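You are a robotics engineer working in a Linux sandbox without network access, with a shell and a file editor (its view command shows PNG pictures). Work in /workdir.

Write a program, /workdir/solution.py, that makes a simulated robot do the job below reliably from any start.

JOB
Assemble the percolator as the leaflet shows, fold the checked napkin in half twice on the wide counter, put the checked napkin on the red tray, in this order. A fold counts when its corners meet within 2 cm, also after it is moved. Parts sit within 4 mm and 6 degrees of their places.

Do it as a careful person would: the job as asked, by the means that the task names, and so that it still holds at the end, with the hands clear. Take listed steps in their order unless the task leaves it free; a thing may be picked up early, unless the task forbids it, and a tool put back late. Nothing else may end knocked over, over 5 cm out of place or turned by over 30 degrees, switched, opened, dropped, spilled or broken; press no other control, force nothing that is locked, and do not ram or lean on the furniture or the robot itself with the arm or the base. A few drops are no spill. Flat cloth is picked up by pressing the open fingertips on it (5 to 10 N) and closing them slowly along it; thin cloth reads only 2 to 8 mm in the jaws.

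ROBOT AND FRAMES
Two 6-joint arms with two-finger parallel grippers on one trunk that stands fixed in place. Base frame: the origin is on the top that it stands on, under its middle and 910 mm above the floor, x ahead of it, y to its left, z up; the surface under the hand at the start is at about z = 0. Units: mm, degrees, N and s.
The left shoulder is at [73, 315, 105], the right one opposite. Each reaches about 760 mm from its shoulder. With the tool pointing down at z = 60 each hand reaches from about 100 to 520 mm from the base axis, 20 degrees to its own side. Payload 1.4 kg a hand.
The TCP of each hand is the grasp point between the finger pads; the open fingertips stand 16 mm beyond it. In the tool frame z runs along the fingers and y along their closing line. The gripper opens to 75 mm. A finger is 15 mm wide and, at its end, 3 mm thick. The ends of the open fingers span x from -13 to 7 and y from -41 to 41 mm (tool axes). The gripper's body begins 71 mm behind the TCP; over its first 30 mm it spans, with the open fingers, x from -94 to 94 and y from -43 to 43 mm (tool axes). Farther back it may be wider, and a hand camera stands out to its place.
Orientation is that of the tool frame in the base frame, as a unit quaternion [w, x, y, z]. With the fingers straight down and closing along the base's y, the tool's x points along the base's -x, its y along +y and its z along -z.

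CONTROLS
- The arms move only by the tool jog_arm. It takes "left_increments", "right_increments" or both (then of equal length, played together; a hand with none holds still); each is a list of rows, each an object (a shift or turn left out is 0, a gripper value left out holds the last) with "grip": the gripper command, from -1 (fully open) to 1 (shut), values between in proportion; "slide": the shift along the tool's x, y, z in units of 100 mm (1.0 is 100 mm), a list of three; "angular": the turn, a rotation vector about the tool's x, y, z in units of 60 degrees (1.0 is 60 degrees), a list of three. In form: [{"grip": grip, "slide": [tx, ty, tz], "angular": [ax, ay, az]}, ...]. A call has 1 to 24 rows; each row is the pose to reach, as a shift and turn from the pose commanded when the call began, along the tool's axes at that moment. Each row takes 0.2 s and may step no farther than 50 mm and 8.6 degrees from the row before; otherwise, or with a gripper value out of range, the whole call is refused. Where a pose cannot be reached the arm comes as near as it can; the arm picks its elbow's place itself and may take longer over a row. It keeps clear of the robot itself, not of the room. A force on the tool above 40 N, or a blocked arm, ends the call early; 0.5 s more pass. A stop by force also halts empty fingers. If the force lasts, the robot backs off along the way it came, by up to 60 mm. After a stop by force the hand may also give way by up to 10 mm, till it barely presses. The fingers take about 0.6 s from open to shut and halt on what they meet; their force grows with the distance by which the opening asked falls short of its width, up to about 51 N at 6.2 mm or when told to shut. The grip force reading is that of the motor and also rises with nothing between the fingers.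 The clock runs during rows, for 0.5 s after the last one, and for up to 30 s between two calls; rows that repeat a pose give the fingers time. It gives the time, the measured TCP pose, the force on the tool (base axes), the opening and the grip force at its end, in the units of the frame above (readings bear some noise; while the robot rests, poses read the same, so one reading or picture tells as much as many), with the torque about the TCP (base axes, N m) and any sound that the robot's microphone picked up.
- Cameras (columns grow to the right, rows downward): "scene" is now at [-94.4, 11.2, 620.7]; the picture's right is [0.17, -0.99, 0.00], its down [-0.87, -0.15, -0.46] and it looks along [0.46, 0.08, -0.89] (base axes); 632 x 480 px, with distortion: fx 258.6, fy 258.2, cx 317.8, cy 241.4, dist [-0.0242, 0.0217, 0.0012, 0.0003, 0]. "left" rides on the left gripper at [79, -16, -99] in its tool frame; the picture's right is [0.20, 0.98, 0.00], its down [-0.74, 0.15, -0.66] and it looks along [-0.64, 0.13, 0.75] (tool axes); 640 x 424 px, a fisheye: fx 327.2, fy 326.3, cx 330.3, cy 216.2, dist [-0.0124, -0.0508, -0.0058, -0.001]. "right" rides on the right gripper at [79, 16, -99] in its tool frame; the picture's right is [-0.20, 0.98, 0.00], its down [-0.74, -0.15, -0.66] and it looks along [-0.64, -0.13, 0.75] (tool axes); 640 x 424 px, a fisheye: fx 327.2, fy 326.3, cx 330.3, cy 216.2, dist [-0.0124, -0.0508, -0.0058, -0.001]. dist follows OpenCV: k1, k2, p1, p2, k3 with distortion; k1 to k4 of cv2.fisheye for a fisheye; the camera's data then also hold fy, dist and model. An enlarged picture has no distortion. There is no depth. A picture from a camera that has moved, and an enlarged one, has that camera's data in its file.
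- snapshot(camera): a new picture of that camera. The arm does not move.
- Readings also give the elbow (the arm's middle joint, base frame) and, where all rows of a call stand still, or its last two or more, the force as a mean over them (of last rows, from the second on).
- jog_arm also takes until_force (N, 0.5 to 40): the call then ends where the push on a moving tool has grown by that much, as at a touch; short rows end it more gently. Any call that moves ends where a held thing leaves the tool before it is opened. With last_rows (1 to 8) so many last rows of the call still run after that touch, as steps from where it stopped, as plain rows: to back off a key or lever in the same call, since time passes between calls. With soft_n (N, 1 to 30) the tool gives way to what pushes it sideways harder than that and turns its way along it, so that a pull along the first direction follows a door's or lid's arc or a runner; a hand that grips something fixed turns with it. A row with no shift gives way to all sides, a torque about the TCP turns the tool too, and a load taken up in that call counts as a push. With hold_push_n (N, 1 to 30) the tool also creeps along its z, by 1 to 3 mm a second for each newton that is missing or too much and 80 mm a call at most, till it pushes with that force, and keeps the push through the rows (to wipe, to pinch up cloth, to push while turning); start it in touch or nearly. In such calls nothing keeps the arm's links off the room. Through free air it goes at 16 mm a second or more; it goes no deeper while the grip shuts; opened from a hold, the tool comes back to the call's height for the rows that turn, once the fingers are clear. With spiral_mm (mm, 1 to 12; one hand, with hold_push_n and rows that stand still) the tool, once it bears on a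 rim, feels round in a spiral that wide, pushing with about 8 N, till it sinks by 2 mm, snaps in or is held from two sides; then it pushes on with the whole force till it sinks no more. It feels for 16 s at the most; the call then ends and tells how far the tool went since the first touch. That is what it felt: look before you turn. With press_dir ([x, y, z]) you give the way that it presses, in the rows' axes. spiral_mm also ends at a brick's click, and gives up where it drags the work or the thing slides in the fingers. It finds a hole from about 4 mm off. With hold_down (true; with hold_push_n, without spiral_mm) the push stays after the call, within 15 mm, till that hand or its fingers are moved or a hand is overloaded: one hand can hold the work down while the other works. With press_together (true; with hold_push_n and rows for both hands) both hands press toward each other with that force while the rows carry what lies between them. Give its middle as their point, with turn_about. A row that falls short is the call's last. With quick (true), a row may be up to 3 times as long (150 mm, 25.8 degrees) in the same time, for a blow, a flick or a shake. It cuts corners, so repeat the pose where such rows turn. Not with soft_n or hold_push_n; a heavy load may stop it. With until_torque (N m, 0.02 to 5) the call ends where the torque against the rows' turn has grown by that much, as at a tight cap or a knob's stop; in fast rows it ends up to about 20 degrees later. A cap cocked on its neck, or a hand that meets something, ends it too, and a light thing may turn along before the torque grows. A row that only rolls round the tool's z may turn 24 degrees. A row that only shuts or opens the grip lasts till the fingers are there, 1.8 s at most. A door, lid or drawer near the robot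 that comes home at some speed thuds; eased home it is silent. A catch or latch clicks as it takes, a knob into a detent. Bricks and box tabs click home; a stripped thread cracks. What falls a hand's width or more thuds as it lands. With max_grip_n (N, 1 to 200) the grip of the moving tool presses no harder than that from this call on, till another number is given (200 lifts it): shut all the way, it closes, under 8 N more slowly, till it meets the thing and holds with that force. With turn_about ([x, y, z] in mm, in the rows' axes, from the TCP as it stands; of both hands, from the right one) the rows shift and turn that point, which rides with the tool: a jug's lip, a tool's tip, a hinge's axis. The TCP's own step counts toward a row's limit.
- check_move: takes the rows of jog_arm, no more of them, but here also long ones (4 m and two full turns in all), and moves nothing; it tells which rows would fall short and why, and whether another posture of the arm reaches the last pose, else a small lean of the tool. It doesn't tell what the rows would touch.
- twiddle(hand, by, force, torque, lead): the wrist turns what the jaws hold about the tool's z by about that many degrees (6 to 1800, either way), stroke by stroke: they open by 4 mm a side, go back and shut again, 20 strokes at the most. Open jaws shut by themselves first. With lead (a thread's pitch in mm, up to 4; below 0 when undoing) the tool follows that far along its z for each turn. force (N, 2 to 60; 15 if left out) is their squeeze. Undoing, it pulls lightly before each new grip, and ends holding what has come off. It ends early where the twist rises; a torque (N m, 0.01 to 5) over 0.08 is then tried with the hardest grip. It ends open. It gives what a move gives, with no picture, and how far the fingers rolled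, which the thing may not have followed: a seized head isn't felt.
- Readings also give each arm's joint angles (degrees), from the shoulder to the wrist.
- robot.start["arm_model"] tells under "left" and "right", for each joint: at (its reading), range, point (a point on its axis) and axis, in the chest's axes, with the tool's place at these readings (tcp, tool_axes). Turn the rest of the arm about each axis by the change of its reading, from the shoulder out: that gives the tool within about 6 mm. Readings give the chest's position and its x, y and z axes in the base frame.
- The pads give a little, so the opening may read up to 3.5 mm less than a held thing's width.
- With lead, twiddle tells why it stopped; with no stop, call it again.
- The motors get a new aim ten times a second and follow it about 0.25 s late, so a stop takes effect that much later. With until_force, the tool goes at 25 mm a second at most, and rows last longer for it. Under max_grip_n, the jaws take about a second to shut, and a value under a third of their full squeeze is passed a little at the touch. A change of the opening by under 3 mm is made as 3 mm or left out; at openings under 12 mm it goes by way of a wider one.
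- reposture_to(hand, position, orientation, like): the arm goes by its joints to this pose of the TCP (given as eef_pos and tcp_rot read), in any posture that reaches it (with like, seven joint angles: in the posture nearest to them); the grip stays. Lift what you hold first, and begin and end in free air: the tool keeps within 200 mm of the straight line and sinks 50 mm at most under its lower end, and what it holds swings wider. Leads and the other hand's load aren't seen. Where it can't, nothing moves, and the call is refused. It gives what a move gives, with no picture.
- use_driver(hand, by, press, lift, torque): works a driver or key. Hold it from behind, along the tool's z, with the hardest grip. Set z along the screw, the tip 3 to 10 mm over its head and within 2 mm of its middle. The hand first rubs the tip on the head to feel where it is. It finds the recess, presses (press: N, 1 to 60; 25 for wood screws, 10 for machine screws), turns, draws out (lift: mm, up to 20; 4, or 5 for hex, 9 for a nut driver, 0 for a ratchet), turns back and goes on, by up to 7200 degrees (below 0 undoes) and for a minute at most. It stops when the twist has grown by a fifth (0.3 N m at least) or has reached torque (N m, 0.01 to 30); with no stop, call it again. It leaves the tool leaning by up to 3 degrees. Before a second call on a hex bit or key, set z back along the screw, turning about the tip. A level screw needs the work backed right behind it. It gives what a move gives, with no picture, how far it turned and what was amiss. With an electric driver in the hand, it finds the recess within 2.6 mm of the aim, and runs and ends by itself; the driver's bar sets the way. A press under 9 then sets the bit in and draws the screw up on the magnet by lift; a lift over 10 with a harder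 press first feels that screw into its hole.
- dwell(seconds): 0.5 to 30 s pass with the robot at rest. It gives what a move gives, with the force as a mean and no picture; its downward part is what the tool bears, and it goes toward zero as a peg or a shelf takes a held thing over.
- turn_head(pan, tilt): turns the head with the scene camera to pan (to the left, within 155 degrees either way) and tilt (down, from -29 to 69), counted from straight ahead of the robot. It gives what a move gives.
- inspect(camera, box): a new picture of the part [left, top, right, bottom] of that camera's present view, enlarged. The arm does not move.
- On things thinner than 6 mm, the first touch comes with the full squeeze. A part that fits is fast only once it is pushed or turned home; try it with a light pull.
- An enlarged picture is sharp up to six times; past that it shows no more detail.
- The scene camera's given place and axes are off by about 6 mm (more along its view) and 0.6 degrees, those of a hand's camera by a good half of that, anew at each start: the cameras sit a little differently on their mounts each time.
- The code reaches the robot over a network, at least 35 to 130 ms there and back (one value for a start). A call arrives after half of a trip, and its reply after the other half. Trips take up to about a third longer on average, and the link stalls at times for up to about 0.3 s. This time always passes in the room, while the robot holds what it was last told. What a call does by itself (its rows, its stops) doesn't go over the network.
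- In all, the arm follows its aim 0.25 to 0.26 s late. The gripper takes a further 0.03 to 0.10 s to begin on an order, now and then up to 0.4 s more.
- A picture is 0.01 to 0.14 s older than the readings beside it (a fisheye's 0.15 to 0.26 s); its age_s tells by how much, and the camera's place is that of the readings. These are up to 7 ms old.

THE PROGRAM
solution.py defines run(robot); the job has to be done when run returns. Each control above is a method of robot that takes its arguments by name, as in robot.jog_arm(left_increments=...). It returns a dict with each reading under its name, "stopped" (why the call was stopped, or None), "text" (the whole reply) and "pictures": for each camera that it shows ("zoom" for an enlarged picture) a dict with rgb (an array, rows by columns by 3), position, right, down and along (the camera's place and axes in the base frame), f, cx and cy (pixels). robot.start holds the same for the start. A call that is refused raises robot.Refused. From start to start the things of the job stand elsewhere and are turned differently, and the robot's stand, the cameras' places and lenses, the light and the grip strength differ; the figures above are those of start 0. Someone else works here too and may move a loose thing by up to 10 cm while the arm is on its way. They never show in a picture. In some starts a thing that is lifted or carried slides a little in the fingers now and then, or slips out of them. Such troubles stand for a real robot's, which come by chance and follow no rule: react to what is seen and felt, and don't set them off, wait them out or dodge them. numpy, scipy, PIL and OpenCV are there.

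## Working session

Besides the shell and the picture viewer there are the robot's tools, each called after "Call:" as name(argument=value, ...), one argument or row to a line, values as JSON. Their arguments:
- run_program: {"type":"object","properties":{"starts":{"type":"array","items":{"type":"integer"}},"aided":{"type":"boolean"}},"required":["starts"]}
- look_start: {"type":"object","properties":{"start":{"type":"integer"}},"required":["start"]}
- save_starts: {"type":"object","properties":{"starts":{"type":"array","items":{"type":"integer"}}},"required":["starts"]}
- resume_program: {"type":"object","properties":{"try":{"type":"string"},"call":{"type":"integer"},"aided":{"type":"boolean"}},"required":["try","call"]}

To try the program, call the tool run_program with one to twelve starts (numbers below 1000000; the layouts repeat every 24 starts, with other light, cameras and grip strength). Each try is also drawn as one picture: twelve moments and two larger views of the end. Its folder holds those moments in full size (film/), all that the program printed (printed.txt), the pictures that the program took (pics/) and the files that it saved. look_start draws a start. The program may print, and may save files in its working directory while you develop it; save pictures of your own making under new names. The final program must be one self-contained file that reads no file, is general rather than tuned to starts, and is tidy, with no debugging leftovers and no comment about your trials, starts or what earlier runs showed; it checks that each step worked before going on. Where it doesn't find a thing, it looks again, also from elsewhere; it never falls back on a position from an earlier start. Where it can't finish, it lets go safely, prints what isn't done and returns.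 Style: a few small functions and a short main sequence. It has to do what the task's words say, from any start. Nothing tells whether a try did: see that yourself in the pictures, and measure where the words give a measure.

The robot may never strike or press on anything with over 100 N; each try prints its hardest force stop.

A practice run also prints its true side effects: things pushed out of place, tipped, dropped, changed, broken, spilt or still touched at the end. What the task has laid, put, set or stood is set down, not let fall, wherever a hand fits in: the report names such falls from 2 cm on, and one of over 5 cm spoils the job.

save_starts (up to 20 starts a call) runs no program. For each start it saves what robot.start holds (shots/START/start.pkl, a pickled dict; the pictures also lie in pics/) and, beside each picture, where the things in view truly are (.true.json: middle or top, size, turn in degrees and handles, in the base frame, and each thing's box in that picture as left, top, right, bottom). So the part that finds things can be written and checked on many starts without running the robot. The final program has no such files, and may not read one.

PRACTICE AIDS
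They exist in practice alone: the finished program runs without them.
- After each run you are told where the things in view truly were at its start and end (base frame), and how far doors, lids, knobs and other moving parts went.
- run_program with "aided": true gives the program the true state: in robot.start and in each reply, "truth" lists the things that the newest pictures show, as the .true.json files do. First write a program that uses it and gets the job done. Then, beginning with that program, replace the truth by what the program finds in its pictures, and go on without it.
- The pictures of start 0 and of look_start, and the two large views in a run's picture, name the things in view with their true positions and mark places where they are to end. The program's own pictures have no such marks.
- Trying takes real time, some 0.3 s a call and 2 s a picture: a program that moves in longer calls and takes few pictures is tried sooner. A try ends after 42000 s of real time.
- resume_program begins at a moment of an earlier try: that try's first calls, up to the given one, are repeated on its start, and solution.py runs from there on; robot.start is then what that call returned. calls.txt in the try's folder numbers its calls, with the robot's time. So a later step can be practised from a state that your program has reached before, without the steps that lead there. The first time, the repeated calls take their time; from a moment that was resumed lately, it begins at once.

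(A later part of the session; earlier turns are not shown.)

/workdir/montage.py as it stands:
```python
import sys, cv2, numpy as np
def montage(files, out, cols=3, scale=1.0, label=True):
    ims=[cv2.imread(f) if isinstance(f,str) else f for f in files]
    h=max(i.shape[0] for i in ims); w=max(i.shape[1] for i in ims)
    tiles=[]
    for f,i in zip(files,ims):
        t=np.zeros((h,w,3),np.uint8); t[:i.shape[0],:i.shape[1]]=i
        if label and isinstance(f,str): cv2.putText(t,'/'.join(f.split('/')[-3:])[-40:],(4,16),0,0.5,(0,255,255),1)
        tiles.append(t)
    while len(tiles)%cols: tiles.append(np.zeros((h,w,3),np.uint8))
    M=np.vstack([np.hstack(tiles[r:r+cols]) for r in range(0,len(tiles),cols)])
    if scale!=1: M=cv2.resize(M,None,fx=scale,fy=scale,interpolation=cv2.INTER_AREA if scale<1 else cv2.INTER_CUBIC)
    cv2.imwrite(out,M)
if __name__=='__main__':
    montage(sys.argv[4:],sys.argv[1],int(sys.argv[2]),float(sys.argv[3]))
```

```bash
cd /workdir; cat dev/src/e_cloth_vision.py dev/src/f_folding.py dev/src/z_main.py
```

```text
# ---------------------------------------------------------------- seeing the napkin

Layers = namedtuple('Layers', 'grid cloth counter checks')


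def disk(radius):
    return cv2.getStructuringElement(cv2.MORPH_ELLIPSE, (2 * round(radius) + 1,) * 2)


def layers(view, grid):
    """On a level grid: where the checked cloth shows, where the green counter does, and the checks' contrast."""
    res = grid[1, 0, 0] - grid[0, 0, 0]
    image = view.top_down(grid)
    seen = np.isfinite(image).all(-1)
    r, g, b = np.moveaxis(np.nan_to_num(image) + 4, -1, 0)
    counter, yellow = (r < 0.7 * g) & (b < 1.1 * g) & seen, (g - b) / (g + b)
    dots = (yellow > 0.2) & (r > 0.9 * g) & (r < 1.7 * g) & (g > 50) & seen
    level = blur(g * dots, 20 / res) / (blur(dots, 20 / res) + 1e-6)
    cloth = (cv2.dilate(dots.astype(np.uint8), disk(12 / res)) > 0) & ~counter & (g > 0.7 * level) & seen
    share = blur(cloth, 12 / res) + 1e-6
    checks = (yellow - blur(yellow * cloth, 12 / res) / share) * cloth
    return Layers(grid, cloth, counter, checks / np.sqrt(blur(checks ** 2, 12 / res) / share + 1e-3))


COUNTER = plane((90, -480), (640, 90), 1, 2)


def overview(rig, grid):
    """The layers as the scene camera shows them, with the hands out of its way."""
    rig.park()
    view = rig.scene(grid[[0, -1], 0, 0], grid[0, [0, -1], 1])
    cv2.imwrite(f's{rig.robot.n:03d}_look.jpg', cv2.resize(view.rgb[..., ::-1].astype(np.uint8), (632, 480)))  # dbg
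    return layers(view, grid)


def calibrate(arm, reference, sigma=0.5):
    """Match the hand camera's picture of the napkin to the scene camera's, and learn the arm's errors from it."""
    view, move = arm.look(), np.zeros(6)
    start, H = view.pose, arm.sensitivity(view.eye)
    prior = np.linalg.inv(H @ (arm.cov + DRIFT) @ H.T + np.diag([1, 1, 1, .005, .005, .005]) ** 2)
    for scale in np.repeat((7, 4, 2, 1), 5):
        seen, rays = layers(view, reference.grid), reference.grid - view.eye
        known, both = (seen.cloth | seen.counter) & (reference.cloth | reference.counter), seen.cloth & reference.cloth
        terms = [(3 * seen.cloth, 3 * reference.cloth, known), (seen.checks, reference.checks, both)]
        A, b = prior.copy(), -prior @ move
        for mine, theirs, mask in terms[:2 if scale <= 2 else 1]:
            mine, theirs = (blur(image * mask, scale) / (blur(mask, scale) + 1e-3) for image in (mine, theirs))
            (gx, gy), error, d = np.array(np.gradient((mine + theirs) / 2, 2))[:, mask], (mine - theirs)[mask], rays[mask]
            slope = np.c_[gx, gy, -(gx * d[:, 0] + gy * d[:, 1]) / d[:, 2]]
            J = np.c_[slope, np.cross(d, slope)]
            weighted = J.T * 0.5 / scale ** 2 / ((norm(d) / 200) ** 2 + 0.5) / (1 + (error / 0.7) ** 2)
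            A, b = A + weighted @ J, b + weighted @ error
        move = move + np.linalg.solve(A, b)
        view.pose = nudge(start, move)
    match = np.corrcoef(seen.checks[both], reference.checks[both])[0, 1] if both.sum() > 200 else 0
    fits = match > 0.8 or match > 0.45 and np.mean((seen.cloth == reference.cloth)[known]) > 0.91
    if not fits or match < .6: say('cal', arm.side[0], (move * [1, 1, 1, 57, 57, 57]).round(), match, np.mean((seen.cloth == reference.cloth)[known]))  # dbg
    if fits:
        arm.learn(start[:3, 3], move, np.array([1, 1, 1, .01, .01, .01]) * sigma)
    return fits


def warm_up(rig):
    """Learn the left arm's errors from two looks at the napkin."""
    arm = rig.left
    for hand in rig.arms:
        rig.rise(hand, 200)
    reference = overview(rig, COUNTER)
    poses = [tips_at(p, arm.bearing(p) + roll, 10) for p, roll in (([300, -60, 0], 15), ([330, -20, 0], -15))]
    rig.go({arm: arm.swing(arm.raised(poses[0], 260))}, width=75)
    for T in poses:
        rig.go({arm: arm.raised(T, 170)})
        if not arm.mount.any():
            arm.find_mount()
        calibrate(arm, reference)
    rig.rise(arm, 250)


def silhouette(seen):
    """The points on the rim of the largest piece of cloth."""
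    mask = cv2.morphologyEx(seen.cloth.astype(np.uint8), cv2.MORPH_OPEN, disk(1))
    rims = cv2.findContours(mask, cv2.RETR_EXTERNAL, cv2.CHAIN_APPROX_NONE)[0]
    rim = max(rims, key=cv2.contourArea, default=[])
    if len(rim) < 150:
        raise Trouble('the napkin is not in sight')
    return seen.grid[rim[:, 0, 1], rim[:, 0, 0]] * FLAT


def corners_of(rim):
    """The near left, near right, far right and far left corner of a roughly oblong rim."""
    box = np.c_[cv2.boxPoints(cv2.minAreaRect(rim[:, :2].astype(np.float32))), np.zeros(4)]
    yaw, corners = (heading(box[1] - box[0]) + 45) % 90 - 45, []
    for angle in (135, 225, 315, 45):
        reach = rim @ towards(yaw + angle)
        corners.append(rim[reach > reach.max() - 2].mean(0) + 2 * towards(yaw + angle))
    return np.array(corners)


MAST = np.array([40.0, 0.0, 0.0])


def obstacles(rig):
    """Posts (place, radius, top) that stand for the pot, its knob, handle and spout, the mast and the microwave."""
    pot, view = find_pot(rig, LID)
    ways = circle([0, 0, 0], 1, 72)
    ring = view.top_down(np.array([pot + r * ways + UP * z for r, z in ((55, 100), (65, 100), (75, 95), (75, 80))])) + 4
    black = (ring.max(-1) < 0.6 * np.nanmedian(ring.max(-1))) & (ring[..., 0] > 0.5 * ring[..., 1])
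    handle = ways[np.argmax(black.mean(0) + 0.2 * ways @ unit(pot - view.eye))]
    grid = plane((200, -700), (600, -350), 0, 2)
    red, green, _ = np.moveaxis(np.nan_to_num(rig.scene((200, 600), (-700, -350)).top_down(grid)), -1, 0)
    level = np.log(blur(np.maximum(green - red, 0), 1) + 8)
    front = grid[0, 3 + np.clip(level[:, 6:] - level[:, :-6], 0, 1).mean(0).argmax(), 1]
    return [(pot, 44, 118), (pot, 10, 150), (pot + 65 * handle, 15, 110), (pot - 50 * handle, 10, 118),
            (MAST, 30, 600), (np.array([330, front + 45 - 5000, 0]), 5000, 300)]


# ---------------------------------------------------------------- handling the napkin

PRESS, OPENING = 9, 60  # the force of the fingertips on the cloth, and the opening that a pinch begins with
LEVEL = -1.5  # the tilt at which both fingers bear alike once they press
LANDING = 275  # x of the fingertips when they have laid a fold down
ON_CLOTH = lattice(range(-30, 46, 5), [LEVEL], [0])
IN_AIR = lattice(range(-30, 51, 10), range(0, 51, 10), [0])


def slanted(arm, p, forward, lean, tilt, skew):
    """The pose with the tips at p that closes along `forward`, leans towards the other hand and tilts forward."""
    return tilted(tips_at(p, heading(forward) - 90 * arm.sign + skew, lean), forward, tilt)


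def plan_hands(points, forward, wishes, stances, posts):
    """For both hands, the stances (lean, tilt, skew) nearest to the wished ones that leave them room; and that room."""
    rooms, bodies, costs = [], [], []
    for arm, p in points.items():
        room, body = zip(*(arm.clearance(slanted(arm, p, forward, *stance), posts) for stance in stances))
        rooms.append(np.array(room))
        bodies.append(np.array(body))
        costs.append(np.sum(((stances - wishes[arm]) / [20, 15, 12]) ** 2, 1) + 0.5 * np.maximum(15 - rooms[-1], 0))
    a, b = bodies[0][:, None, :, None], bodies[1][:, None]
    apart = np.min(norm(a[..., :3] - b[..., :3]) - a[..., 3] - b[..., 3], (2, 3)) - 40
    i, j = np.unravel_index(np.argmin(costs[0][:, None] + costs[1] + 0.5 * np.maximum(30 - apart, 0)), apart.shape)
    return dict(zip(points, stances[[i, j]])), min(rooms[0][i], rooms[1][j], apart[i, j])


def motion(centre, move, angle):
    """A level motion that turns things about the centre and shifts them."""
    return rigid(about_z(angle), centre + move) @ rigid(p=-centre)


class Napkin:
    """Where the napkin lies, and the ways of sliding it."""

    def __init__(self, rig):
        self.rig = rig
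        self.posts = self.seen = self.rim = self.corners = None

    def look(self, near=None):
        """Find the napkin, on the counter's right part or near a given place, and what stands round it."""
        self.seen = overview(self.rig, COUNTER if near is None else plane(near - 200, near + 200, 1, 2))
        self.rim = silhouette(self.seen)
        self.corners = corners_of(self.rim)
        self.C = report(self)  # dbg

    @property
    def middle(self):
        return self.corners.mean(0)

    @property
    def forward(self):
        near_left, near_right, far_right, far_left = self.corners
        return unit(far_left - near_left + far_right - near_right)

    @property
    def sides(self):
        """The napkin's lengths away from the robot and across."""
        edges = norm(self.corners - np.roll(self.corners, 1, 0))
        return np.array([edges[::2].mean(), edges[1::2].mean()])

    def edge(self, p, way):
        """The point where the napkin ends, going that way from p."""
        offsets = self.rim - p
        reach = offsets[np.abs(offsets @ np.cross(way, UP)) < 25] @ way
        return p + way * np.median(reach[reach > 0])

    def check(self, arms, sigma):
        if not all(calibrate(arm, self.seen, sigma) for arm in arms):
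            raise Trouble('the napkin is not where it was seen')

    def approach(self, arm, p, yaws, motions, width):
        """Press the open fingers on the cloth at p, in the pose that leaves the hand most room during the motions."""
        rig, poses = self.rig, [tips_at(p, yaw, lean) for yaw in yaws for lean in (0, -15, 15, -30, 30)]
        rooms = [min(arm.clearance(M @ T, self.posts)[0] for M in [rigid(p=UP * 30), *motions]) for T in poses]
        best = np.argmax(np.minimum(rooms, 20) - [60 * T[2, 2] - 0.02 * arm.solve(T)[1] for T in poses])
        say('  approach', arm.side, p[:2], yaws[best // 5], best % 5, rooms[best])  # dbg
        if rooms[best] < -10:
            raise Trouble('there is no room for the hand')
        rig.go({arm: arm.swing(arm.raised(poses[best], 210))}, width=width)
        rig.go({arm: arm.raised(poses[best], 110)})
        self.check([arm], 3)
        rig.go({arm: arm.raised(poses[best], 55)}, step=25)
        rig.settle({arm: shift(poses[best], UP * 22)}, 2, step=25)
        rig.push(arm, PRESS, 10)

    def slide(self, arm, p, motions, yaws=np.arange(0, 360, 15)):
        """Press on the cloth at p and take it through the motions; its layers keep their places on each other."""
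        self.approach(arm, p, yaws, [np.eye(4), *motions[::-3]], 75)
        self.rig.go({arm: [M @ arm.pose for M in motions]}, 12, 5, hold_push_n=14, press_dir=downward(arm))
        self.rig.go({arm: shift(arm.pose, UP * 45)}, step=15)
        self.rig.rise(arm, 200)


class Folding:
    """Folds the napkin by pinching it up along its middle with both hands and laying it down doubled."""

    def __init__(self, napkin):
        self.rig, self.napkin = napkin.rig, napkin

    def grips(self, inset, ahead):
        """The points near the middle of the left and right edge at which the hands pinch."""
        napkin = self.napkin
        across = unit([1, -1, -1, 1] @ napkin.corners)
        middle = napkin.middle + napkin.forward * ahead
        return {arm: napkin.edge(middle, across * arm.sign) - across * arm.sign * inset for arm in self.rig.arms}

    def route(self, grips, forward, stances, steps):
        """The hands' poses at each step (ahead, height, tilt) from the grip points, each planned from the one before."""
        paths = {arm: [] for arm in grips}
        for ahead, height, tilt in steps:
            points = {arm: p + forward * ahead + UP * height for arm, p in grips.items()}
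            wishes = {arm: (stances[arm][0], tilt, 0) for arm in grips}
            stances, room = plan_hands(points, forward, wishes, IN_AIR, self.napkin.posts)
            if room < 8: say('  tight', ahead, height, *stances.values(), room)  # dbg
            for arm in grips:
                paths[arm].append(slanted(arm, points[arm], forward, *stances[arm]))
        return paths

    def descend(self, grips, stances):
        """Bring the open hands just over the grip points, checking on the way that they see the napkin where it was."""
        rig, forward = self.rig, self.napkin.forward
        paths = self.route(grips, forward, stances, [(0, 80, 0), (0, 130, 0), (0, 240, 30)])
        low = {arm: slanted(arm, grips[arm], forward, *stances[arm]) for arm in grips}
        rig.go({arm: arm.swing(path[2]) for arm, path in paths.items()}, width=75)
        rig.go({arm: path[1] for arm, path in paths.items()})
        for arm in grips:
            if not arm.mount.any():
                arm.find_mount()
        self.napkin.check(grips, 0.5)
        rig.go({arm: [paths[arm][0], shift(low[arm], UP * 30)] for arm in grips}, step=25, width=OPENING)
        self.napkin.check(grips, 0.5)
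        rig.settle({arm: shift(T, UP * 10) for arm, T in low.items()}, 1.2, step=25)
        return low

    def squeeze(self, arms):
        """Press the fingertips on the cloth and shut them slowly along it."""
        widest = int(max(arm.width for arm in arms))
        widths = [widest, widest, *range(widest - 4, 12, -4), 0, 0, 0]
        self.rig.jog({arm: [jog_row(np.eye(4), min(width, arm.width, 75)) for width in widths] for arm in arms},
                     hold_push_n=PRESS, press_dir=downward(*arms))

    def pinch(self, low):
        """Pinch the cloth up; a hand that stays empty tries again a little farther from the edge."""
        rig, empty = self.rig, list(low)
        for retry in range(1, 4):
            for arm in empty:
                rig.push(arm, PRESS, 5, hold_down=True)
            attempt(self.squeeze, empty, tries=4)
            say('pinch', *[arm.width for arm in low])  # dbg
            empty = [arm for arm in low if arm.width < 1]
            if not empty:
                return
            for arm in empty:
                inward = unit((self.napkin.middle - arm.tip) * FLAT)
                rig.go({arm: shift(low[arm], UP * 35)}, step=15)
                rig.settle({arm: shift(low[arm], UP * 10 + inward * 10 * retry)}, width=OPENING - 10)
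        raise Trouble('the fingers catch no cloth')

    def landing(self):
        """The place between the pot and the microwave where a fold is laid down."""
        pot, (wall, radius, _) = self.napkin.posts[0][0], self.napkin.posts[-1]
        return np.array([LANDING, min((pot[1] - 44 + wall[1] + radius) / 2, -150), 0])

    def fold(self, inset, ahead, stretch):
        rig, napkin = self.rig, self.napkin
        grips, forward, hang = self.grips(inset, ahead), napkin.forward, napkin.sides[0] / 2 - OPENING / 2 + 10
        stances, room = plan_hands(grips, forward, dict.fromkeys(grips, (0, LEVEL, 0)), ON_CLOTH, napkin.posts)
        say('stances', *stances.values(), room)  # dbg
        low = self.descend(grips, stances)
        self.pinch(low)
        [close(a, 'p') for a in grips]; shot(rig, 'x'); napkin.C is None or say('feed', ((nap(rig)[0] - napkin.C) @ forward).round())  # dbg
        apart = {arm: np.cross(UP, forward) * arm.sign * stretch / 2 for arm in grips}
        grips = {arm: p + apart[arm] for arm, p in grips.items()}
        rig.go({arm: shift(T, UP * 35 + apart[arm]) for arm, T in low.items()}, step=15)
        rig.go(self.route(grips, forward, stances, [(0, 70, 10), (0, 110, 25), (0, hang + 20, 40)]), step=15)
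        half = norm(np.subtract(*grips.values())) / 2
        ends = {arm: self.landing() + [0, arm.sign * half, 0] for arm in grips}
        way = [(hang + 45, hang + 20, 40), (hang + 5, hang - 12, 40), (hang - 35, hang - 40, 40), (10, 20, 45), (0, 13, 45)]
        paths = self.route(ends, towards(0), dict.fromkeys(grips, (0,)), way)
        rig.go({arm: path[0] for arm, path in paths.items()}, step=15)
        shot(rig, 'up'); say('spread', norm(rig.left.tip - rig.right.tip) - 2 * half + stretch)  # dbg
        rig.go({arm: path[1:] for arm, path in paths.items()}, step=15)
        rig.jog({arm: [jog_row(np.eye(4), arm.width + 16)] * 2 for arm in grips})
        back = {arm: arm.pose @ rigid(p=(0, 0, -40)) for arm in grips}
        rig.go({arm: [T, shift(T, [40, 0, 120])] for arm, T in back.items()}, step=20)

    def turn(self):
        """Turn the doubled napkin to the left till its long sides point away from the robot."""
        napkin = self.napkin
        for _ in range(5):
            length, width = napkin.sides
            angle, move = 90 * (length < width) - heading(napkin.forward), self.landing() + [45, 0, 0] - napkin.middle
            say('turn', angle, move)  # dbg
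            if abs(angle) < 8 and norm(move) < 40:
                return
            napkin.slide(self.rig.right, napkin.middle,
                         [motion(napkin.middle, move * f, angle * f) for f in np.linspace(0.1, 1, 10)], np.array([0, 180]) - angle + 90)
            napkin.look()
        raise Trouble('the napkin does not turn')


# ---------------------------------------------------------------- the job

def run(robot):
    robot = Log(robot)  # dbg
    rig = Rig(robot)
    napkin = Napkin(rig)
    folding = Folding(napkin)
    try:
        warm_up(rig)
        Assembly(rig).run()
        keep(rig)  # dbg
        napkin.look()
        napkin.posts = obstacles(rig)
        folding.fold(23, 3)
        napkin.look()
        folding.turn()
        folding.fold(33, -5)
        napkin.look()
        keep(rig)  # dbg
        Delivery(napkin).run()
    except Trouble as trouble:
        QUIET[0] = 0; say('FAILED', trouble)
```

```bash
cd /workdir; cat dev/src/g_delivery.py dev/m_lib.py dev/m_k2.py; cat see.sh sh.py
```

```text
# ---------------------------------------------------------------- the way to the tray

HALF = 90  # half the side of the twice folded napkin
POSES = np.stack(np.meshgrid(np.arange(100, 410, 10), np.arange(-340, 300, 10), np.arange(20, 230, 6), indexing='ij'), -1)
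STEPS = lattice(*[(-1, 0, 1)] * 3).astype(int)


def square_room(poses, posts):
    """The room between the posts and the folded napkin at the poses (x, y, heading)."""
    room = np.inf
    for place, radius, _ in posts:
        d = (place[0] - poses[..., 0] + 1j * (place[1] - poses[..., 1])) * np.exp(-1j * np.radians(poses[..., 2]))
        dx, dy = np.abs(d.real) - HALF, np.abs(d.imag) - HALF
        room = np.minimum(room, np.hypot(np.maximum(dx, 0), np.maximum(dy, 0)) + np.minimum(np.maximum(dx, dy), 0) - radius)
    return room


def tightness(room):
    return 1 + (np.maximum(25 - room, 0) / 8) ** 2


def pull_cost(poses, tray, posts, base):
    """How bad it is to pull the napkin straight ahead from these poses on to the tray."""
    angle, places = np.radians(poses[..., 2]), poses * FLAT
    ways = np.stack([np.cos(angle), np.sin(angle), 0 * angle], -1)
    ahead, aside = np.sum((tray[:3, 3] - places) * ways, -1), np.cross(ways, tray[:3, 3] - places)[..., 2]
    rooms = [square_room(poses + ways * ahead[..., None] * f, posts) for f in np.linspace(0, 1, 10)]
    cramped = np.maximum(195 - norm(places + ways * HALF / 2 - base), 0) + np.maximum(15 - off_tray(tray, places + ways * (HALF + 20)), 0)
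    return 2 * np.abs(ahead) / 10 * np.mean(tightness(np.array(rooms)), 0) + (aside / 8) ** 2 + cramped + 1e3 * ((ahead < 0) | (poses[..., 2] > 100))


def plan_lane(pose, tray, posts, base):
    """The poses (x, y, heading) through which the napkin slides to where it is best pulled on to the tray."""
    square = lattice(*[np.linspace(-TRAY_HALF, TRAY_HALF, 9)] * 2, [0])
    rim = [(p, -10, 0) for p in apply(tray, square[np.abs(square).max(1) == TRAY_HALF])]
    costs, stop = tightness(square_room(POSES, posts + rim)), pull_cost(POSES, tray, posts, base)
    to_go, lengths = stop, 0.5 * norm(STEPS)
    for _ in range(90):
        to_go = np.minimum(stop, costs + grey_erosion(to_go, structure=-lengths.reshape(3, 3, 3), mode='nearest'))
    index, path = np.unravel_index(norm(POSES - pose).argmin(), stop.shape), [pose]
    while to_go[index] < stop[index] - 4 * (len(path) == 1):
        options = np.clip(index + STEPS, 0, np.array(stop.shape) - 1)
        index = tuple(options[np.argmin(to_go[tuple(options.T)] + lengths)])
        path.append(POSES[index])
    return uniform_filter1d(np.array(path + path[-1:] * 2, float), 5, axis=0, mode='nearest') if path[1:] else []


class Delivery:
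    """Takes the folded napkin to the tray. It stays lying all the way, as its layers would slip if it hung."""

    def __init__(self, napkin):
        self.rig, self.napkin = napkin.rig, napkin
        self.heading, self.tray = 180, None  # the way that the second crease faces

    def look(self, near):
        """Find the napkin, and which of its sides is the second crease."""
        self.napkin.look(near)
        self.heading += (heading(self.napkin.forward) - self.heading + 45) % 90 - 45

    def stage(self):
        """Slide the napkin round the pot, crease first, till it lies before the tray."""
        rig, napkin = self.rig, self.napkin
        posts = [napkin.posts[0], (MAST, 30, 0), napkin.posts[-1]]
        posts += [(arm.base + [0, y, 0], 50 - abs(y) / 4, 0) for arm in rig.arms for y in (-65, 0, 65)]
        for _ in range(10):
            pose = at_height(napkin.middle, self.heading)
            path = plan_lane(pose, self.tray, posts, rig.left.base)
            if len(path) < 5:
                return
            arm = rig.right if pose[1] < -120 else rig.left
            reach = np.maximum(norm((path - pose) * FLAT) / 170, (path[:, 1] + 170) / 100 * (arm is rig.right))
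            path = path[np.maximum.accumulate(reach) < 1]
            say('lane', pose.round(), path[-1].round(), square_room(path, posts).min())  # dbg
            napkin.slide(arm, napkin.middle, [motion(napkin.middle, (step - pose) * FLAT, step[2] - pose[2]) for step in path])
            self.heading += 0.85 * (path[-1, 2] - pose[2])
            self.look(path[-1] * FLAT)
        raise Trouble('the napkin does not get to the tray')

    def pull(self):
        """Pin the napkin behind its crease, roll the crease up against that finger, and draw it over the tray's rim."""
        rig, napkin, arm, way = self.rig, self.napkin, self.rig.left, towards(self.heading)
        pin = napkin.edge(napkin.middle, way) - way * 42
        move = (self.tray[:3, 3] - napkin.middle) * FLAT
        napkin.approach(arm, pin + way * OPENING / 2, self.heading + np.array([-90, 90]),
                        [rigid(p=way * d + UP * 35) for d in (-30, 50, 130)], OPENING)
        close(arm, 'g')  # dbg
        rows = [jog_row(inv(arm.pose) @ shift(arm.pose, way * (max(width, 8) - OPENING) / 2), width)
                for width in (*range(OPENING, 12, -4), 0, 0, 0)]
        try:
            rig.jog({arm: rows}, hold_push_n=PRESS, press_dir=downward(arm))
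        except Trouble:
            rig.jaws(arm, 0, 0)
        say('rolled', arm.width); close(arm, 'g')  # dbg
        if arm.width > 1:
            held = arm.pose
            rig.go({arm: shift(held, UP * 40)}, step=10)
            moves = [way * (move @ way) * f for f in (0.1, 0.3, 0.5, 0.7)] + [move]
            rig.go({arm: [arm.raised(shift(held, d), 35) for d in moves]}, step=8)
            rig.go({arm: arm.raised(shift(held, move), TRAY_FLOOR + 10)}, step=8)
            shot(rig, 'x'); close(arm, 'g')  # dbg
        rig.jaws(arm, 20, 40, 60)
        rig.rise(arm, 200)
        self.look(self.tray[:3, 3] * FLAT)

    def tidy(self):
        """Slide the napkin clear of the tray's rim."""
        napkin = self.napkin
        for _ in range(3):
            say('tidy', off_tray(self.tray, napkin.rim).max())  # dbg
            if off_tray(self.tray, napkin.rim).max() < -12:
                return
            move = (self.tray[:3, 3] - napkin.middle) * FLAT
            angle = (heading(self.tray[:3, 0]) - self.heading + 45) % 90 - 45
            napkin.slide(self.rig.left, at_height(napkin.middle, TRAY_FLOOR),
                         [motion(napkin.middle, move * f, angle * f) for f in np.linspace(0.2, 1, 5)])
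            self.look(self.tray[:3, 3] * FLAT)

    def run(self):
        self.look(self.napkin.middle)
        self.tray = find_tray(self.rig.scene((110, 620), (90, 640), (0, 20)))
        self.stage()
        self.pull()
        self.tidy()


def nap(rig):
    t = [t for t in rig.robot.truth if t['name'] == 'checked napkin']
    return (np.array(t[0]['own_corners']), {k: v for k, v in t[0].items() if k not in ('name', 'own_corners', 'box')}) if t else (None, None)
def start_no(): return int(os.getcwd().split('start')[-1].split('_')[0])
def variant(): return start_no() // 24
def shot(rig, tag, full=False):
    v = rig.scene((110, 600), (-460, 60)); C, t = nap(rig)
    if tag != 'x': cv2.imwrite(f's{rig.robot.n:03d}_{tag}.jpg', cv2.resize(v.rgb[..., ::-1].astype(np.uint8), (632, 480)))
    if C is not None and tag == 'look': say(tag, str(C.astype(int).tolist()).replace(' ', ''), norm(C - np.roll(C, -1, 0)).round(), norm(C[:2] - C[2:]).round(), 'z', t['top_z'], '#', rig.robot.n)
    return v
def hand(arm, tag):
    cv2.imwrite(f's{arm.rig.robot.n:03d}_{tag}.jpg', arm.look().rgb[..., ::-1].astype(np.uint8))
def keep(rig): pickle.dump(([(a.offsets, a.bias, a.mount, a.cov) for a in rig.arms], dict(rig.robot.start)), open(f'/workdir/dev/cal_{start_no()}.pkl', 'wb'))
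def resume(robot):
    cal, start = pickle.load(open(f'/workdir/dev/cal_{start_no()}.pkl', 'rb')); log = Log(robot); now = log.start; log.start = start; rig = Rig(log)
    for a, c in zip(rig.arms, cal): a.offsets, a.bias, a.mount, a.cov = c; a.update(now)
    return rig
def close(arm, tag):
    v = arm.look(apply(arm.pose, lattice((-30, 50), (-60, 60), (-10, 20)))); cv2.imwrite(f's{arm.rig.robot.n:03d}_{tag}.jpg', cv2.resize(v.rgb[..., ::-1].astype(np.uint8), (632, 480)))
def run_no(): return int(os.path.basename(os.getcwd().split('_start')[0]))
def report(N):
    C, t = nap(N.rig)
    if C is None: say('look', N.middle[:2].round(), N.sides.round(), '#', N.rig.robot.n); return
    D = norm(C[:, None] - C); f = N.forward; rel = (C - C.mean(0)) @ np.c_[f, np.cross(UP, f)]
    say('look', N.middle[:2].round(), round(heading(f)), N.sides.round(), 'gaps', *[round(d) for d in D[np.triu_indices(4, 1)] if d < 200], str(rel.round().astype(int).tolist()).replace(' ', '') if D.max() < 200 else str(np.round((C[np.argsort(C[:, 2])[::-1]][[0]] * 0 + C[[2, 3] if D[1, 2] < 200 else [1, 3]] - C[[1, 0] if D[1, 2] < 200 else [0, 2]]) @ np.c_[f, np.cross(UP, f)]).astype(int).tolist()).replace(' ', '') * int(np.sort(D[0])[1] < 200), 'z', round(t['top_z']), '#', N.rig.robot.n)
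    return C
def setup(robot):
    global LID
    rig = Rig(Log(robot)); warm_up(rig); napkin = Napkin(rig); napkin.look()
    LID, keepit = POT, LID; napkin.posts = obstacles(rig); LID = keepit
    return rig, napkin
def quiet(f, *a):
    QUIET[0] = 1
    try: return f(*a)
    finally: QUIET[0] = 0
def setup(robot):
    global LID
    rig = Rig(Log(robot)); warm_up(rig); napkin = Napkin(rig); napkin.look()
    LID, keepit = POT, LID; napkin.posts = obstacles(rig); LID = keepit
    return rig, napkin
def run(robot):
    rig, napkin = setup(robot); F = Folding(napkin); t = [12, 24][variant() % 2]
    try:
        F.fold(23, 3, t); napkin.look(); F.turn(); keep(rig); F.fold(33, -5, t); napkin.look(); keep(rig)
    except Trouble as t: say('FAILED', t)
#!/bin/bash
# see.sh COLS SCALE [run glob] : montage of s*.jpg of the newest run(s) + out.txt
n=$(ls runs | tail -1 | cut -c1-3); g=${3:-$n}
for d in runs/${g}*; do echo "== $d"; cut -c1-${W:-170} $d/out.txt | grep -v -E "${V:-^$}"; done
python3 montage.py pics/m.png $1 $2 $(ls runs/${g}*/s[0-9]*.jpg | grep -E "${P:-.}")
# sh.py RUN SCALE : per start, hang and result pictures of each fold
import sys,glob,os
fs=[]
for d in sorted(glob.glob(f'runs/{sys.argv[1]}_*')):
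    a=sorted(f for f in glob.glob(d+'/s[0-9]*.jpg') if '_up' in f or '_look' in f); r=[]
    for i,f in enumerate(a):
        if '_up' in f: r+=[a[i-1]]*(len(r)>0)+a[i:i+2]
    fs+=(r+[a[-1]]*5)[:5]
os.system(f'python3 montage.py pics/m.png 5 {sys.argv[2]} '+' '.join(fs))
```

```bash
cd /workdir; cat layouts.txt | cut -c1-200 | head -30; ls runs/052_start28 runs/052_start28/pics | head -70 | tr '\n' ' '; cat dev/m_k3.py; for d in runs/052*; do cat $d/out.txt | cut -c1-200; done
```

```text
--- 0 [209.0, 517.0, 112.1] [398.6, -296.5, 118.4] [9.7, 62.4] [0.0, -0.1, 105.1]
    percolator [365.0, 108.0, 58.0] [139.0, 84.0, 115.0] 176.0 
    pump stem [224.0, 380.0, 56.0] [74.0, 74.0, 104.0] 122.0 
    coil spring [305.0, 354.0, 12.0] [15.0, 15.0, 16.0] 122.0 
    coffee strainer [285.0, 269.0, 22.0] [58.0, 57.0, 36.0] 122.0 
    spreader disc [397.0, 338.0, 10.0] [60.0, 60.0, 12.0] 122.0 
    percolator lid [326.0, 440.0, 24.0] [86.0, 86.0, 39.0] 122.0 
    checked napkin [422.0, -206.0, 0.0] None None [[238.0, -36.0, 1.0], [255.0, -379.0, 1.0], [597.0, -368.0, 1.0], [579.0, -26.0, 1.0]]
    red tray [307.0, 360.0, 6.0] [260.0, 260.0, 12.0] 122.0 
    microwave door [481.0, -493.0, 144.0] None None 
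    orange t-shirt [195.0, 794.0, 2.0] None None 
--- 1 [397.2, 296.3, 112.7] [398.7, -296.0, 118.5] [3.4, 64.1] [0.0, -0.1, 104.9]
    percolator [271.0, 50.0, 58.0] [139.0, 84.0, 115.0] -2.0 
    pump stem [380.0, 369.0, 56.0] [74.0, 74.0, 104.0] 3.0 
    coil spring [319.0, 310.0, 12.0] [15.0, 15.0, 16.0] 3.0 
    coffee strainer [254.0, 368.0, 22.0] [58.0, 57.0, 36.0] 3.0 
    spreader disc [261.0, 237.0, 10.0] [60.0, 60.0, 12.0] 3.0 
    percolator lid [385.0, 251.0, 24.0] [86.0, 86.0, 39.0] 3.0 
    checked napkin [390.0, -229.0, 0.0] None None [[187.0, -82.0, 1.0], [245.0, -421.0, 1.0], [583.0, -370.0, 1.0], [525.0, -31.0, 1.0]]
    red tray [324.0, 306.0, 6.0] [260.0, 260.0, 12.0] 3.0 
    microwave door [481.0, -543.0, 144.0] None None 
    percolator leaflet [699.0, 154.0, 133.0] [420.0, 193.0, 265.0] -96.0 
    splint basket [630.0, 630.0, 43.0] [218.0, 288.0, 85.0] -180.0 
--- 2 [397.5, 296.5, 101.1] [397.9, -296.0, 115.7] [1.7, 62.1] [0.1, 0.0, 105.2]
    percolator [431.0, 58.0, 58.0] [139.0, 84.0, 115.0] 157.0 
    pump stem [255.0, 235.0, 56.0] [74.0, 74.0, 104.0] 179.0 
    coil spring [320.0, 289.0, 12.0] [15.0, 15.0, 16.0] 179.0 
    coffee strainer [381.0, 226.0, 22.0] [58.0, 57.0, 36.0] 179.0 
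    spreader disc [383.0, 358.0, 10.0] [60.0, 60.0, 12.0] 179.0 
    percolator lid [259.0, 353.0, 24.0] [86.0, 86.0, 39.0] 179.0 
runs/052_start28: asm.txt calls.txt f001_pot.jpg film film.png out.txt pics printed.txt s004_look.jpg s013_look.jpg s016_look.jpg s027_f.jpg s029_f.jpg s031_f.jpg s033_f.jpg s035_f.jpg s037_f.jpg s044_look.jpg s053_p.jpg s060_look.jpg s069_p.jpg s076_look.jpg s087_p.jpg s094_look.jpg s105_p.jpg s112_look.jpg s123_p.jpg s130_look.jpg s140_p.jpg s147_look.jpg s158_p.jpg s165_look.jpg solution.py  runs/052_start28/pics: 000_left.json 000_left.png 000_right.json 000_right.png 000_scene.json 000_scene.png 005_zoom.json 005_zoom.png 008_left.json 008_left.png 009_left.json 009_left.png 012_left.json 012_left.png 016_zoom.json 016_zoom.png 017_zoom.json 017_zoom.png 018_zoom.json 018_zoom.png 019_zoom.json 019_zoom.png 023_right.json 023_right.png 024_right.json 024_right.png 026_right.json 026_right.png 032_zoom.json 032_zoom.png 034_zoom.json 034_zoom.png 036_zoom.json 036_zoom.png def trial(rig, N, s, inset, w, film=False):
    arm = rig.right; quiet(N.look); f = N.forward; C = N.C
    p = Folding(N).grips(inset, s)[arm]; T = slanted(arm, p, f, 0, LEVEL, 0)
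    rig.go({arm: arm.swing(arm.raised(T, 200))}, width=75); rig.go({arm: arm.raised(T, 110)})
    if not arm.mount.any(): arm.find_mount()
    N.check([arm], .5); rig.go({arm: shift(T, UP * 30)}, width=w, step=25); N.check([arm], .5)
    rig.settle({arm: shift(T, UP * 10)}, 1.2, step=25); rig.push(arm, PRESS, 5)
    at = (arm.tip - p) @ f; tilt = np.degrees(arm.pose[2, 1])
    def shut(ws):
        try: rig.jog({arm: [jog_row(np.eye(4), x) for x in ws]}, hold_push_n=PRESS, press_dir=downward(arm))
        except Trouble: pass
    if film:
        for x in np.linspace(w, 0, 6)[:-1]: close(arm, 'f'); shut(np.linspace(x, x - w / 5, 4)[1:])
    else: shut([*range(w - 4, 12, -4), 0, 0, 0])
    close(arm, 'f' if film else 'p'); shot(rig, 'x'); width = arm.width; feed = ((nap(rig)[0] - C) @ f)[1:3].round(); z = nap(rig)[1]['top_z']
    shut([*range(12, w, 6), w, w]); rig.go({arm: shift(T, UP * 40)}, step=15); shot(rig, 'x'); D = nap(rig)[0]
    say(s, inset, w, f'at {at:.0f} tilt {tilt:.1f} w {width}', feed, f'z {z:.0f} rest {norm(D[1] - D[2]) - norm(C[1] - C[2]):.0f}', round(nap(rig)[1]['top_z']))
    rig.rise(arm, 200)
def run(robot):
    rig, N = quiet(setup, robot); w = [50, 62, 40][variant()]
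    trial(rig, N, 0, 14, w, True)
    for s in range(-20, 21, 5): trial(rig, N, s, 14, w)
mount right [-4.8 -0.5 -1.8] 0.38
0 14 62 at 2 tilt 0.5 w 2.9 [ 45. -23.] z 27 rest -24 15
-20 14 62 at 2 tilt 0.8 w 1.8 [ 33. -27.] z 19 rest -23 18
-15 14 62 at 2 tilt 0.4 w 2.2 [ 24. -18.] z 32 rest -20 27
-10 14 62 at 2 tilt 0.5 w 2.0 [ 17. -30.] z 26 rest -2 28
-5 14 62 at 3 tilt 0.4 w 2.0 [ 25. -28.] z 29 rest -26 30
0 14 62 at 3 tilt 0.4 w 2.2 [ 34. -31.] z 41 rest -36 32
5 14 62 at 3 tilt 0.6 w 2.2 [ 24. -16.] z 40 rest -16 34
10 14 62 at 1 tilt 1.5 w 9.7 [ -5. -22.] z 31 rest -3 26
NOTE stopped in row 3 (right hand): the force on the tool passed its limit at 40 N (the readings are from after the stop); the commande []
mount right [-1.4 4.8 0.5] 0.06
0 14 50 at 2 tilt 0.8 w 1.9 [ 29. -16.] z 17 rest -11 10
-20 14 50 at 2 tilt 0.7 w 1.9 [ 23. -14.] z 17 rest -0 10
-15 14 50 at 1 tilt 0.8 w 1.9 [ 23. -14.] z 17 rest 1 10
-10 14 50 at 4 tilt 0.1 w 1.9 [ 29. -21.] z 18 rest -16 15
-5 14 50 at 3 tilt 0.5 w 2.2 [ 29. -52.] z 20 rest -48 20
0 14 50 at 2 tilt 0.8 w 1.8 [15. 10.] z 18 rest 23 18
cal r [-0. -1. 3. -1. 0. 0.] 0.71 0.91
mount right [-3.2 -2. 5.9] 0.23
0 14 40 at 1 tilt 0.8 w 2.0 [ 31. -13.] z 15 rest -32 14
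-20 14 40 at 2 tilt 0.8 w 2.0 [ 8. -11.] z 17 rest 13 12
-15 14 40 at 3 tilt 0.8 w 2.0 [24. -6.] z 17 rest 2 12
-10 14 40 at 2 tilt 1.0 w 1.7 [24. -9.] z 19 rest -1 12
-5 14 40 at 2 tilt 0.9 w 2.0 [ 17. -11.] z 15 rest -18 16
0 14 40 at 1 tilt 0.8 w 1.7 [ 30. -16.] z 25 rest -26 24
5 14 40 at 1 tilt 1.0 w 2.0 [25. -6.] z 24 rest -7 29
10 14 40 at 0 tilt 0.7 w 2.0 [-11. -14.] z 19 rest 11 22
15 14 40 at 0 tilt 0.3 w 2.0 [ 8. -15.] z 18 rest 7 21
20 14 40 at 2 tilt 1.0 w 1.7 [ -5. -10.] z 16 rest 16 15
```

```bash
cd /workdir; for d in runs/048* runs/051*; do echo "== $d"; grep -E "^(look|pinch|feed|stances|spread)" $d/out.txt | cut -c1-150 | head -7; done
```

```text
== runs/048_start12
look [ 344. -233.] 2 [332. 335.] gaps z 3 # 187
stances [ 5. -1.5 0. ] [ 0. -1.5 0. ] 15.53
pinch 0.00 1.90
pinch 2.20 1.90
feed [ 14. 33. -13. -26.]
look [ 350. -268.] 0 [158. 326.] gaps 28 18 [[-4,-18],[26,-11]] z 19 # 221
look [ 342. -277.] 28 [162. 320.] gaps 28 21 [[-5,-20],[26,-10]] z 23 # 232
== runs/048_start2
look [ 414. -266.] -2 [343. 340.] gaps z 3 # 191
stances [20. -1.5 24. ] [-25. -1.5 0. ] 13.02
pinch 2.00 8.60
feed [ 52. 43. -30. -2.]
look [ 337. -212.] -5 [148. 329.] gaps 58 47 [[47,4],[15,-56]] z 32 # 219
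look [ 325. -242.] 31 [149. 322.] gaps 58 51 [[51,-1],[21,-54]] z 33 # 230
look [ 318. -239.] -7 [320. 149.] gaps 56 52 [[2,52],[53,19]] z 33 # 241
== runs/048_start4
== runs/048_start9
look [ 382. -173.] 6 [342. 342.] gaps z 3 # 161
stances [ 0. -1.5 12. ] [-5. -1.5 0. ] 10.14
pinch 2.00 1.80
feed [ 27. 29. -31. -27.]
look [ 337. -178.] 6 [131. 358.] gaps 33 35 [[-20,-29],[5,-33]] z 31 # 189
look [ 342. -205.] 28 [133. 359.] gaps 32 35 [[-21,-29],[5,-32]] z 32 # 200
look [ 339. -208.] 29 [132. 357.] gaps 33 35 [[-21,-29],[5,-32]] z 31 # 211
== runs/051_start12
look [ 344. -233.] 2 [332. 335.] gaps z 3 # 13
stances [ 5. -1.5 0. ] [ 0. -1.5 0. ] 16.65
pinch 0.00 1.90
== runs/051_start17
look [ 401. -186.] 10 [341. 345.] gaps z 3 # 13
stances [ 5. -1.5 0. ] [-5. -1.5 0. ] 2.61
pinch 1.60 2.00
feed [ 45. 49. -19. -22.]
spread 8.44
look [ 341. -178.] 3 [153. 337.] gaps 25 19 [[17,7],[-22,10]] z 28 # 41
look [ 330. -198.] -42 [334. 157.] gaps 24 19 [[-8,17],[-8,-23]] z 28 # 52
== runs/051_start29
look [ 348. -197.] 15 [346. 342.] gaps z 3 # 13
stances [ 5. -1.5 0. ] [-10. -1.5 0. ] 17.64
pinch 2.00 2.00
feed [ 32. 36. -26. -13.]
spread 17.92
look [ 343. -186.] 3 [168. 337.] gaps 23 48 [[-43,-21],[-2,-23]] z 26 # 41
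look [ 332. -208.] -36 [333. 169.] gaps 23 47 [[21,-42],[23,-3]] z 21 # 52
== runs/051_start3
look [ 395. -165.] 20 [346. 338.] gaps z 3 # 13
stances [ 0. -1.5 0. ] [ 0. -1.5 0. ] 30.77
pinch 1.80 4.20
feed [ 23. 42. -20. -29.]
spread 12.26
look [ 351. -187.] 1 [176. 337.] gaps 43 17 [[-13,11],[-42,12]] z 15 # 41
look [ 342. -203.] 44 [173. 338.] gaps 44 17 [[-13,11],[-42,12]] z 15 # 52
== runs/051_start34
look [ 362. -122.] -4 [333. 339.] gaps z 3 # 13
stances [10. -1.5 0. ] [-10. -1.5 0. ] 8.68
pinch 1.90 5.00
feed [ 34. 24. -18. -16.]
spread 11.42
look [ 341. -154.] 5 [160. 337.] gaps 14 18 [[-13,-12],[-4,-14]] z 17 # 40
look [ 330. -168.] 36 [165. 332.] gaps 14 17 [[-12,-12],[-4,-13]] z 17 # 51
== runs/051_start42
look [ 384. -252.] 8 [342. 341.] gaps z 3 # 13
stances [10. -1.5 0. ] [-15. -1.5 0. ] 15.68
pinch 5.30 5.10
feed [ 32. 30. -14. -25.]
spread 7.30
look [ 334. -212.] 4 [150. 342.] gaps 22 13 [[-4,-13],[13,-18]] z 32 # 41
look [ 325. -241.] -25 [341. 149.] gaps 22 14 [[13,-3],[19,12]] z 31 # 54
```

```bash
cd /workdir; python3 montage.py pics/m.png 3 0.85 runs/052_start52/s0*_look.jpg | head -0; ls runs/052_start52/s*look.jpg runs/051_start3/s*.jpg; python3 montage.py pics/m.png 3 0.85 $(ls runs/052_start52/s*look.jpg | sed -n '4p;5p') $(ls runs/052_start28/s*look.jpg | sed -n '4p') runs/051_start3/*_up.jpg runs/051_start17/*_up.jpg runs/051_start17/s041_look.jpg
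```

```text
runs/051_start3/s004_look.jpg
runs/051_start3/s013_look.jpg
runs/051_start3/s030_p.jpg
runs/051_start3/s031_p.jpg
runs/051_start3/s036_up.jpg
runs/051_start3/s041_look.jpg
runs/051_start3/s052_look.jpg
runs/051_start3/s063_look.jpg
runs/051_start3/s074_look.jpg
runs/051_start3/s085_look.jpg
runs/051_start3/s096_look.jpg
runs/052_start52/s004_look.jpg
runs/052_start52/s013_look.jpg
runs/052_start52/s016_look.jpg
runs/052_start52/s044_look.jpg
runs/052_start52/s060_look.jpg
runs/052_start52/s078_look.jpg
runs/052_start52/s095_look.jpg
runs/052_start52/s113_look.jpg
runs/052_start52/s131_look.jpg
runs/052_start52/s147_look.jpg
runs/052_start52/s165_look.jpg
runs/052_start52/s183_look.jpg
```

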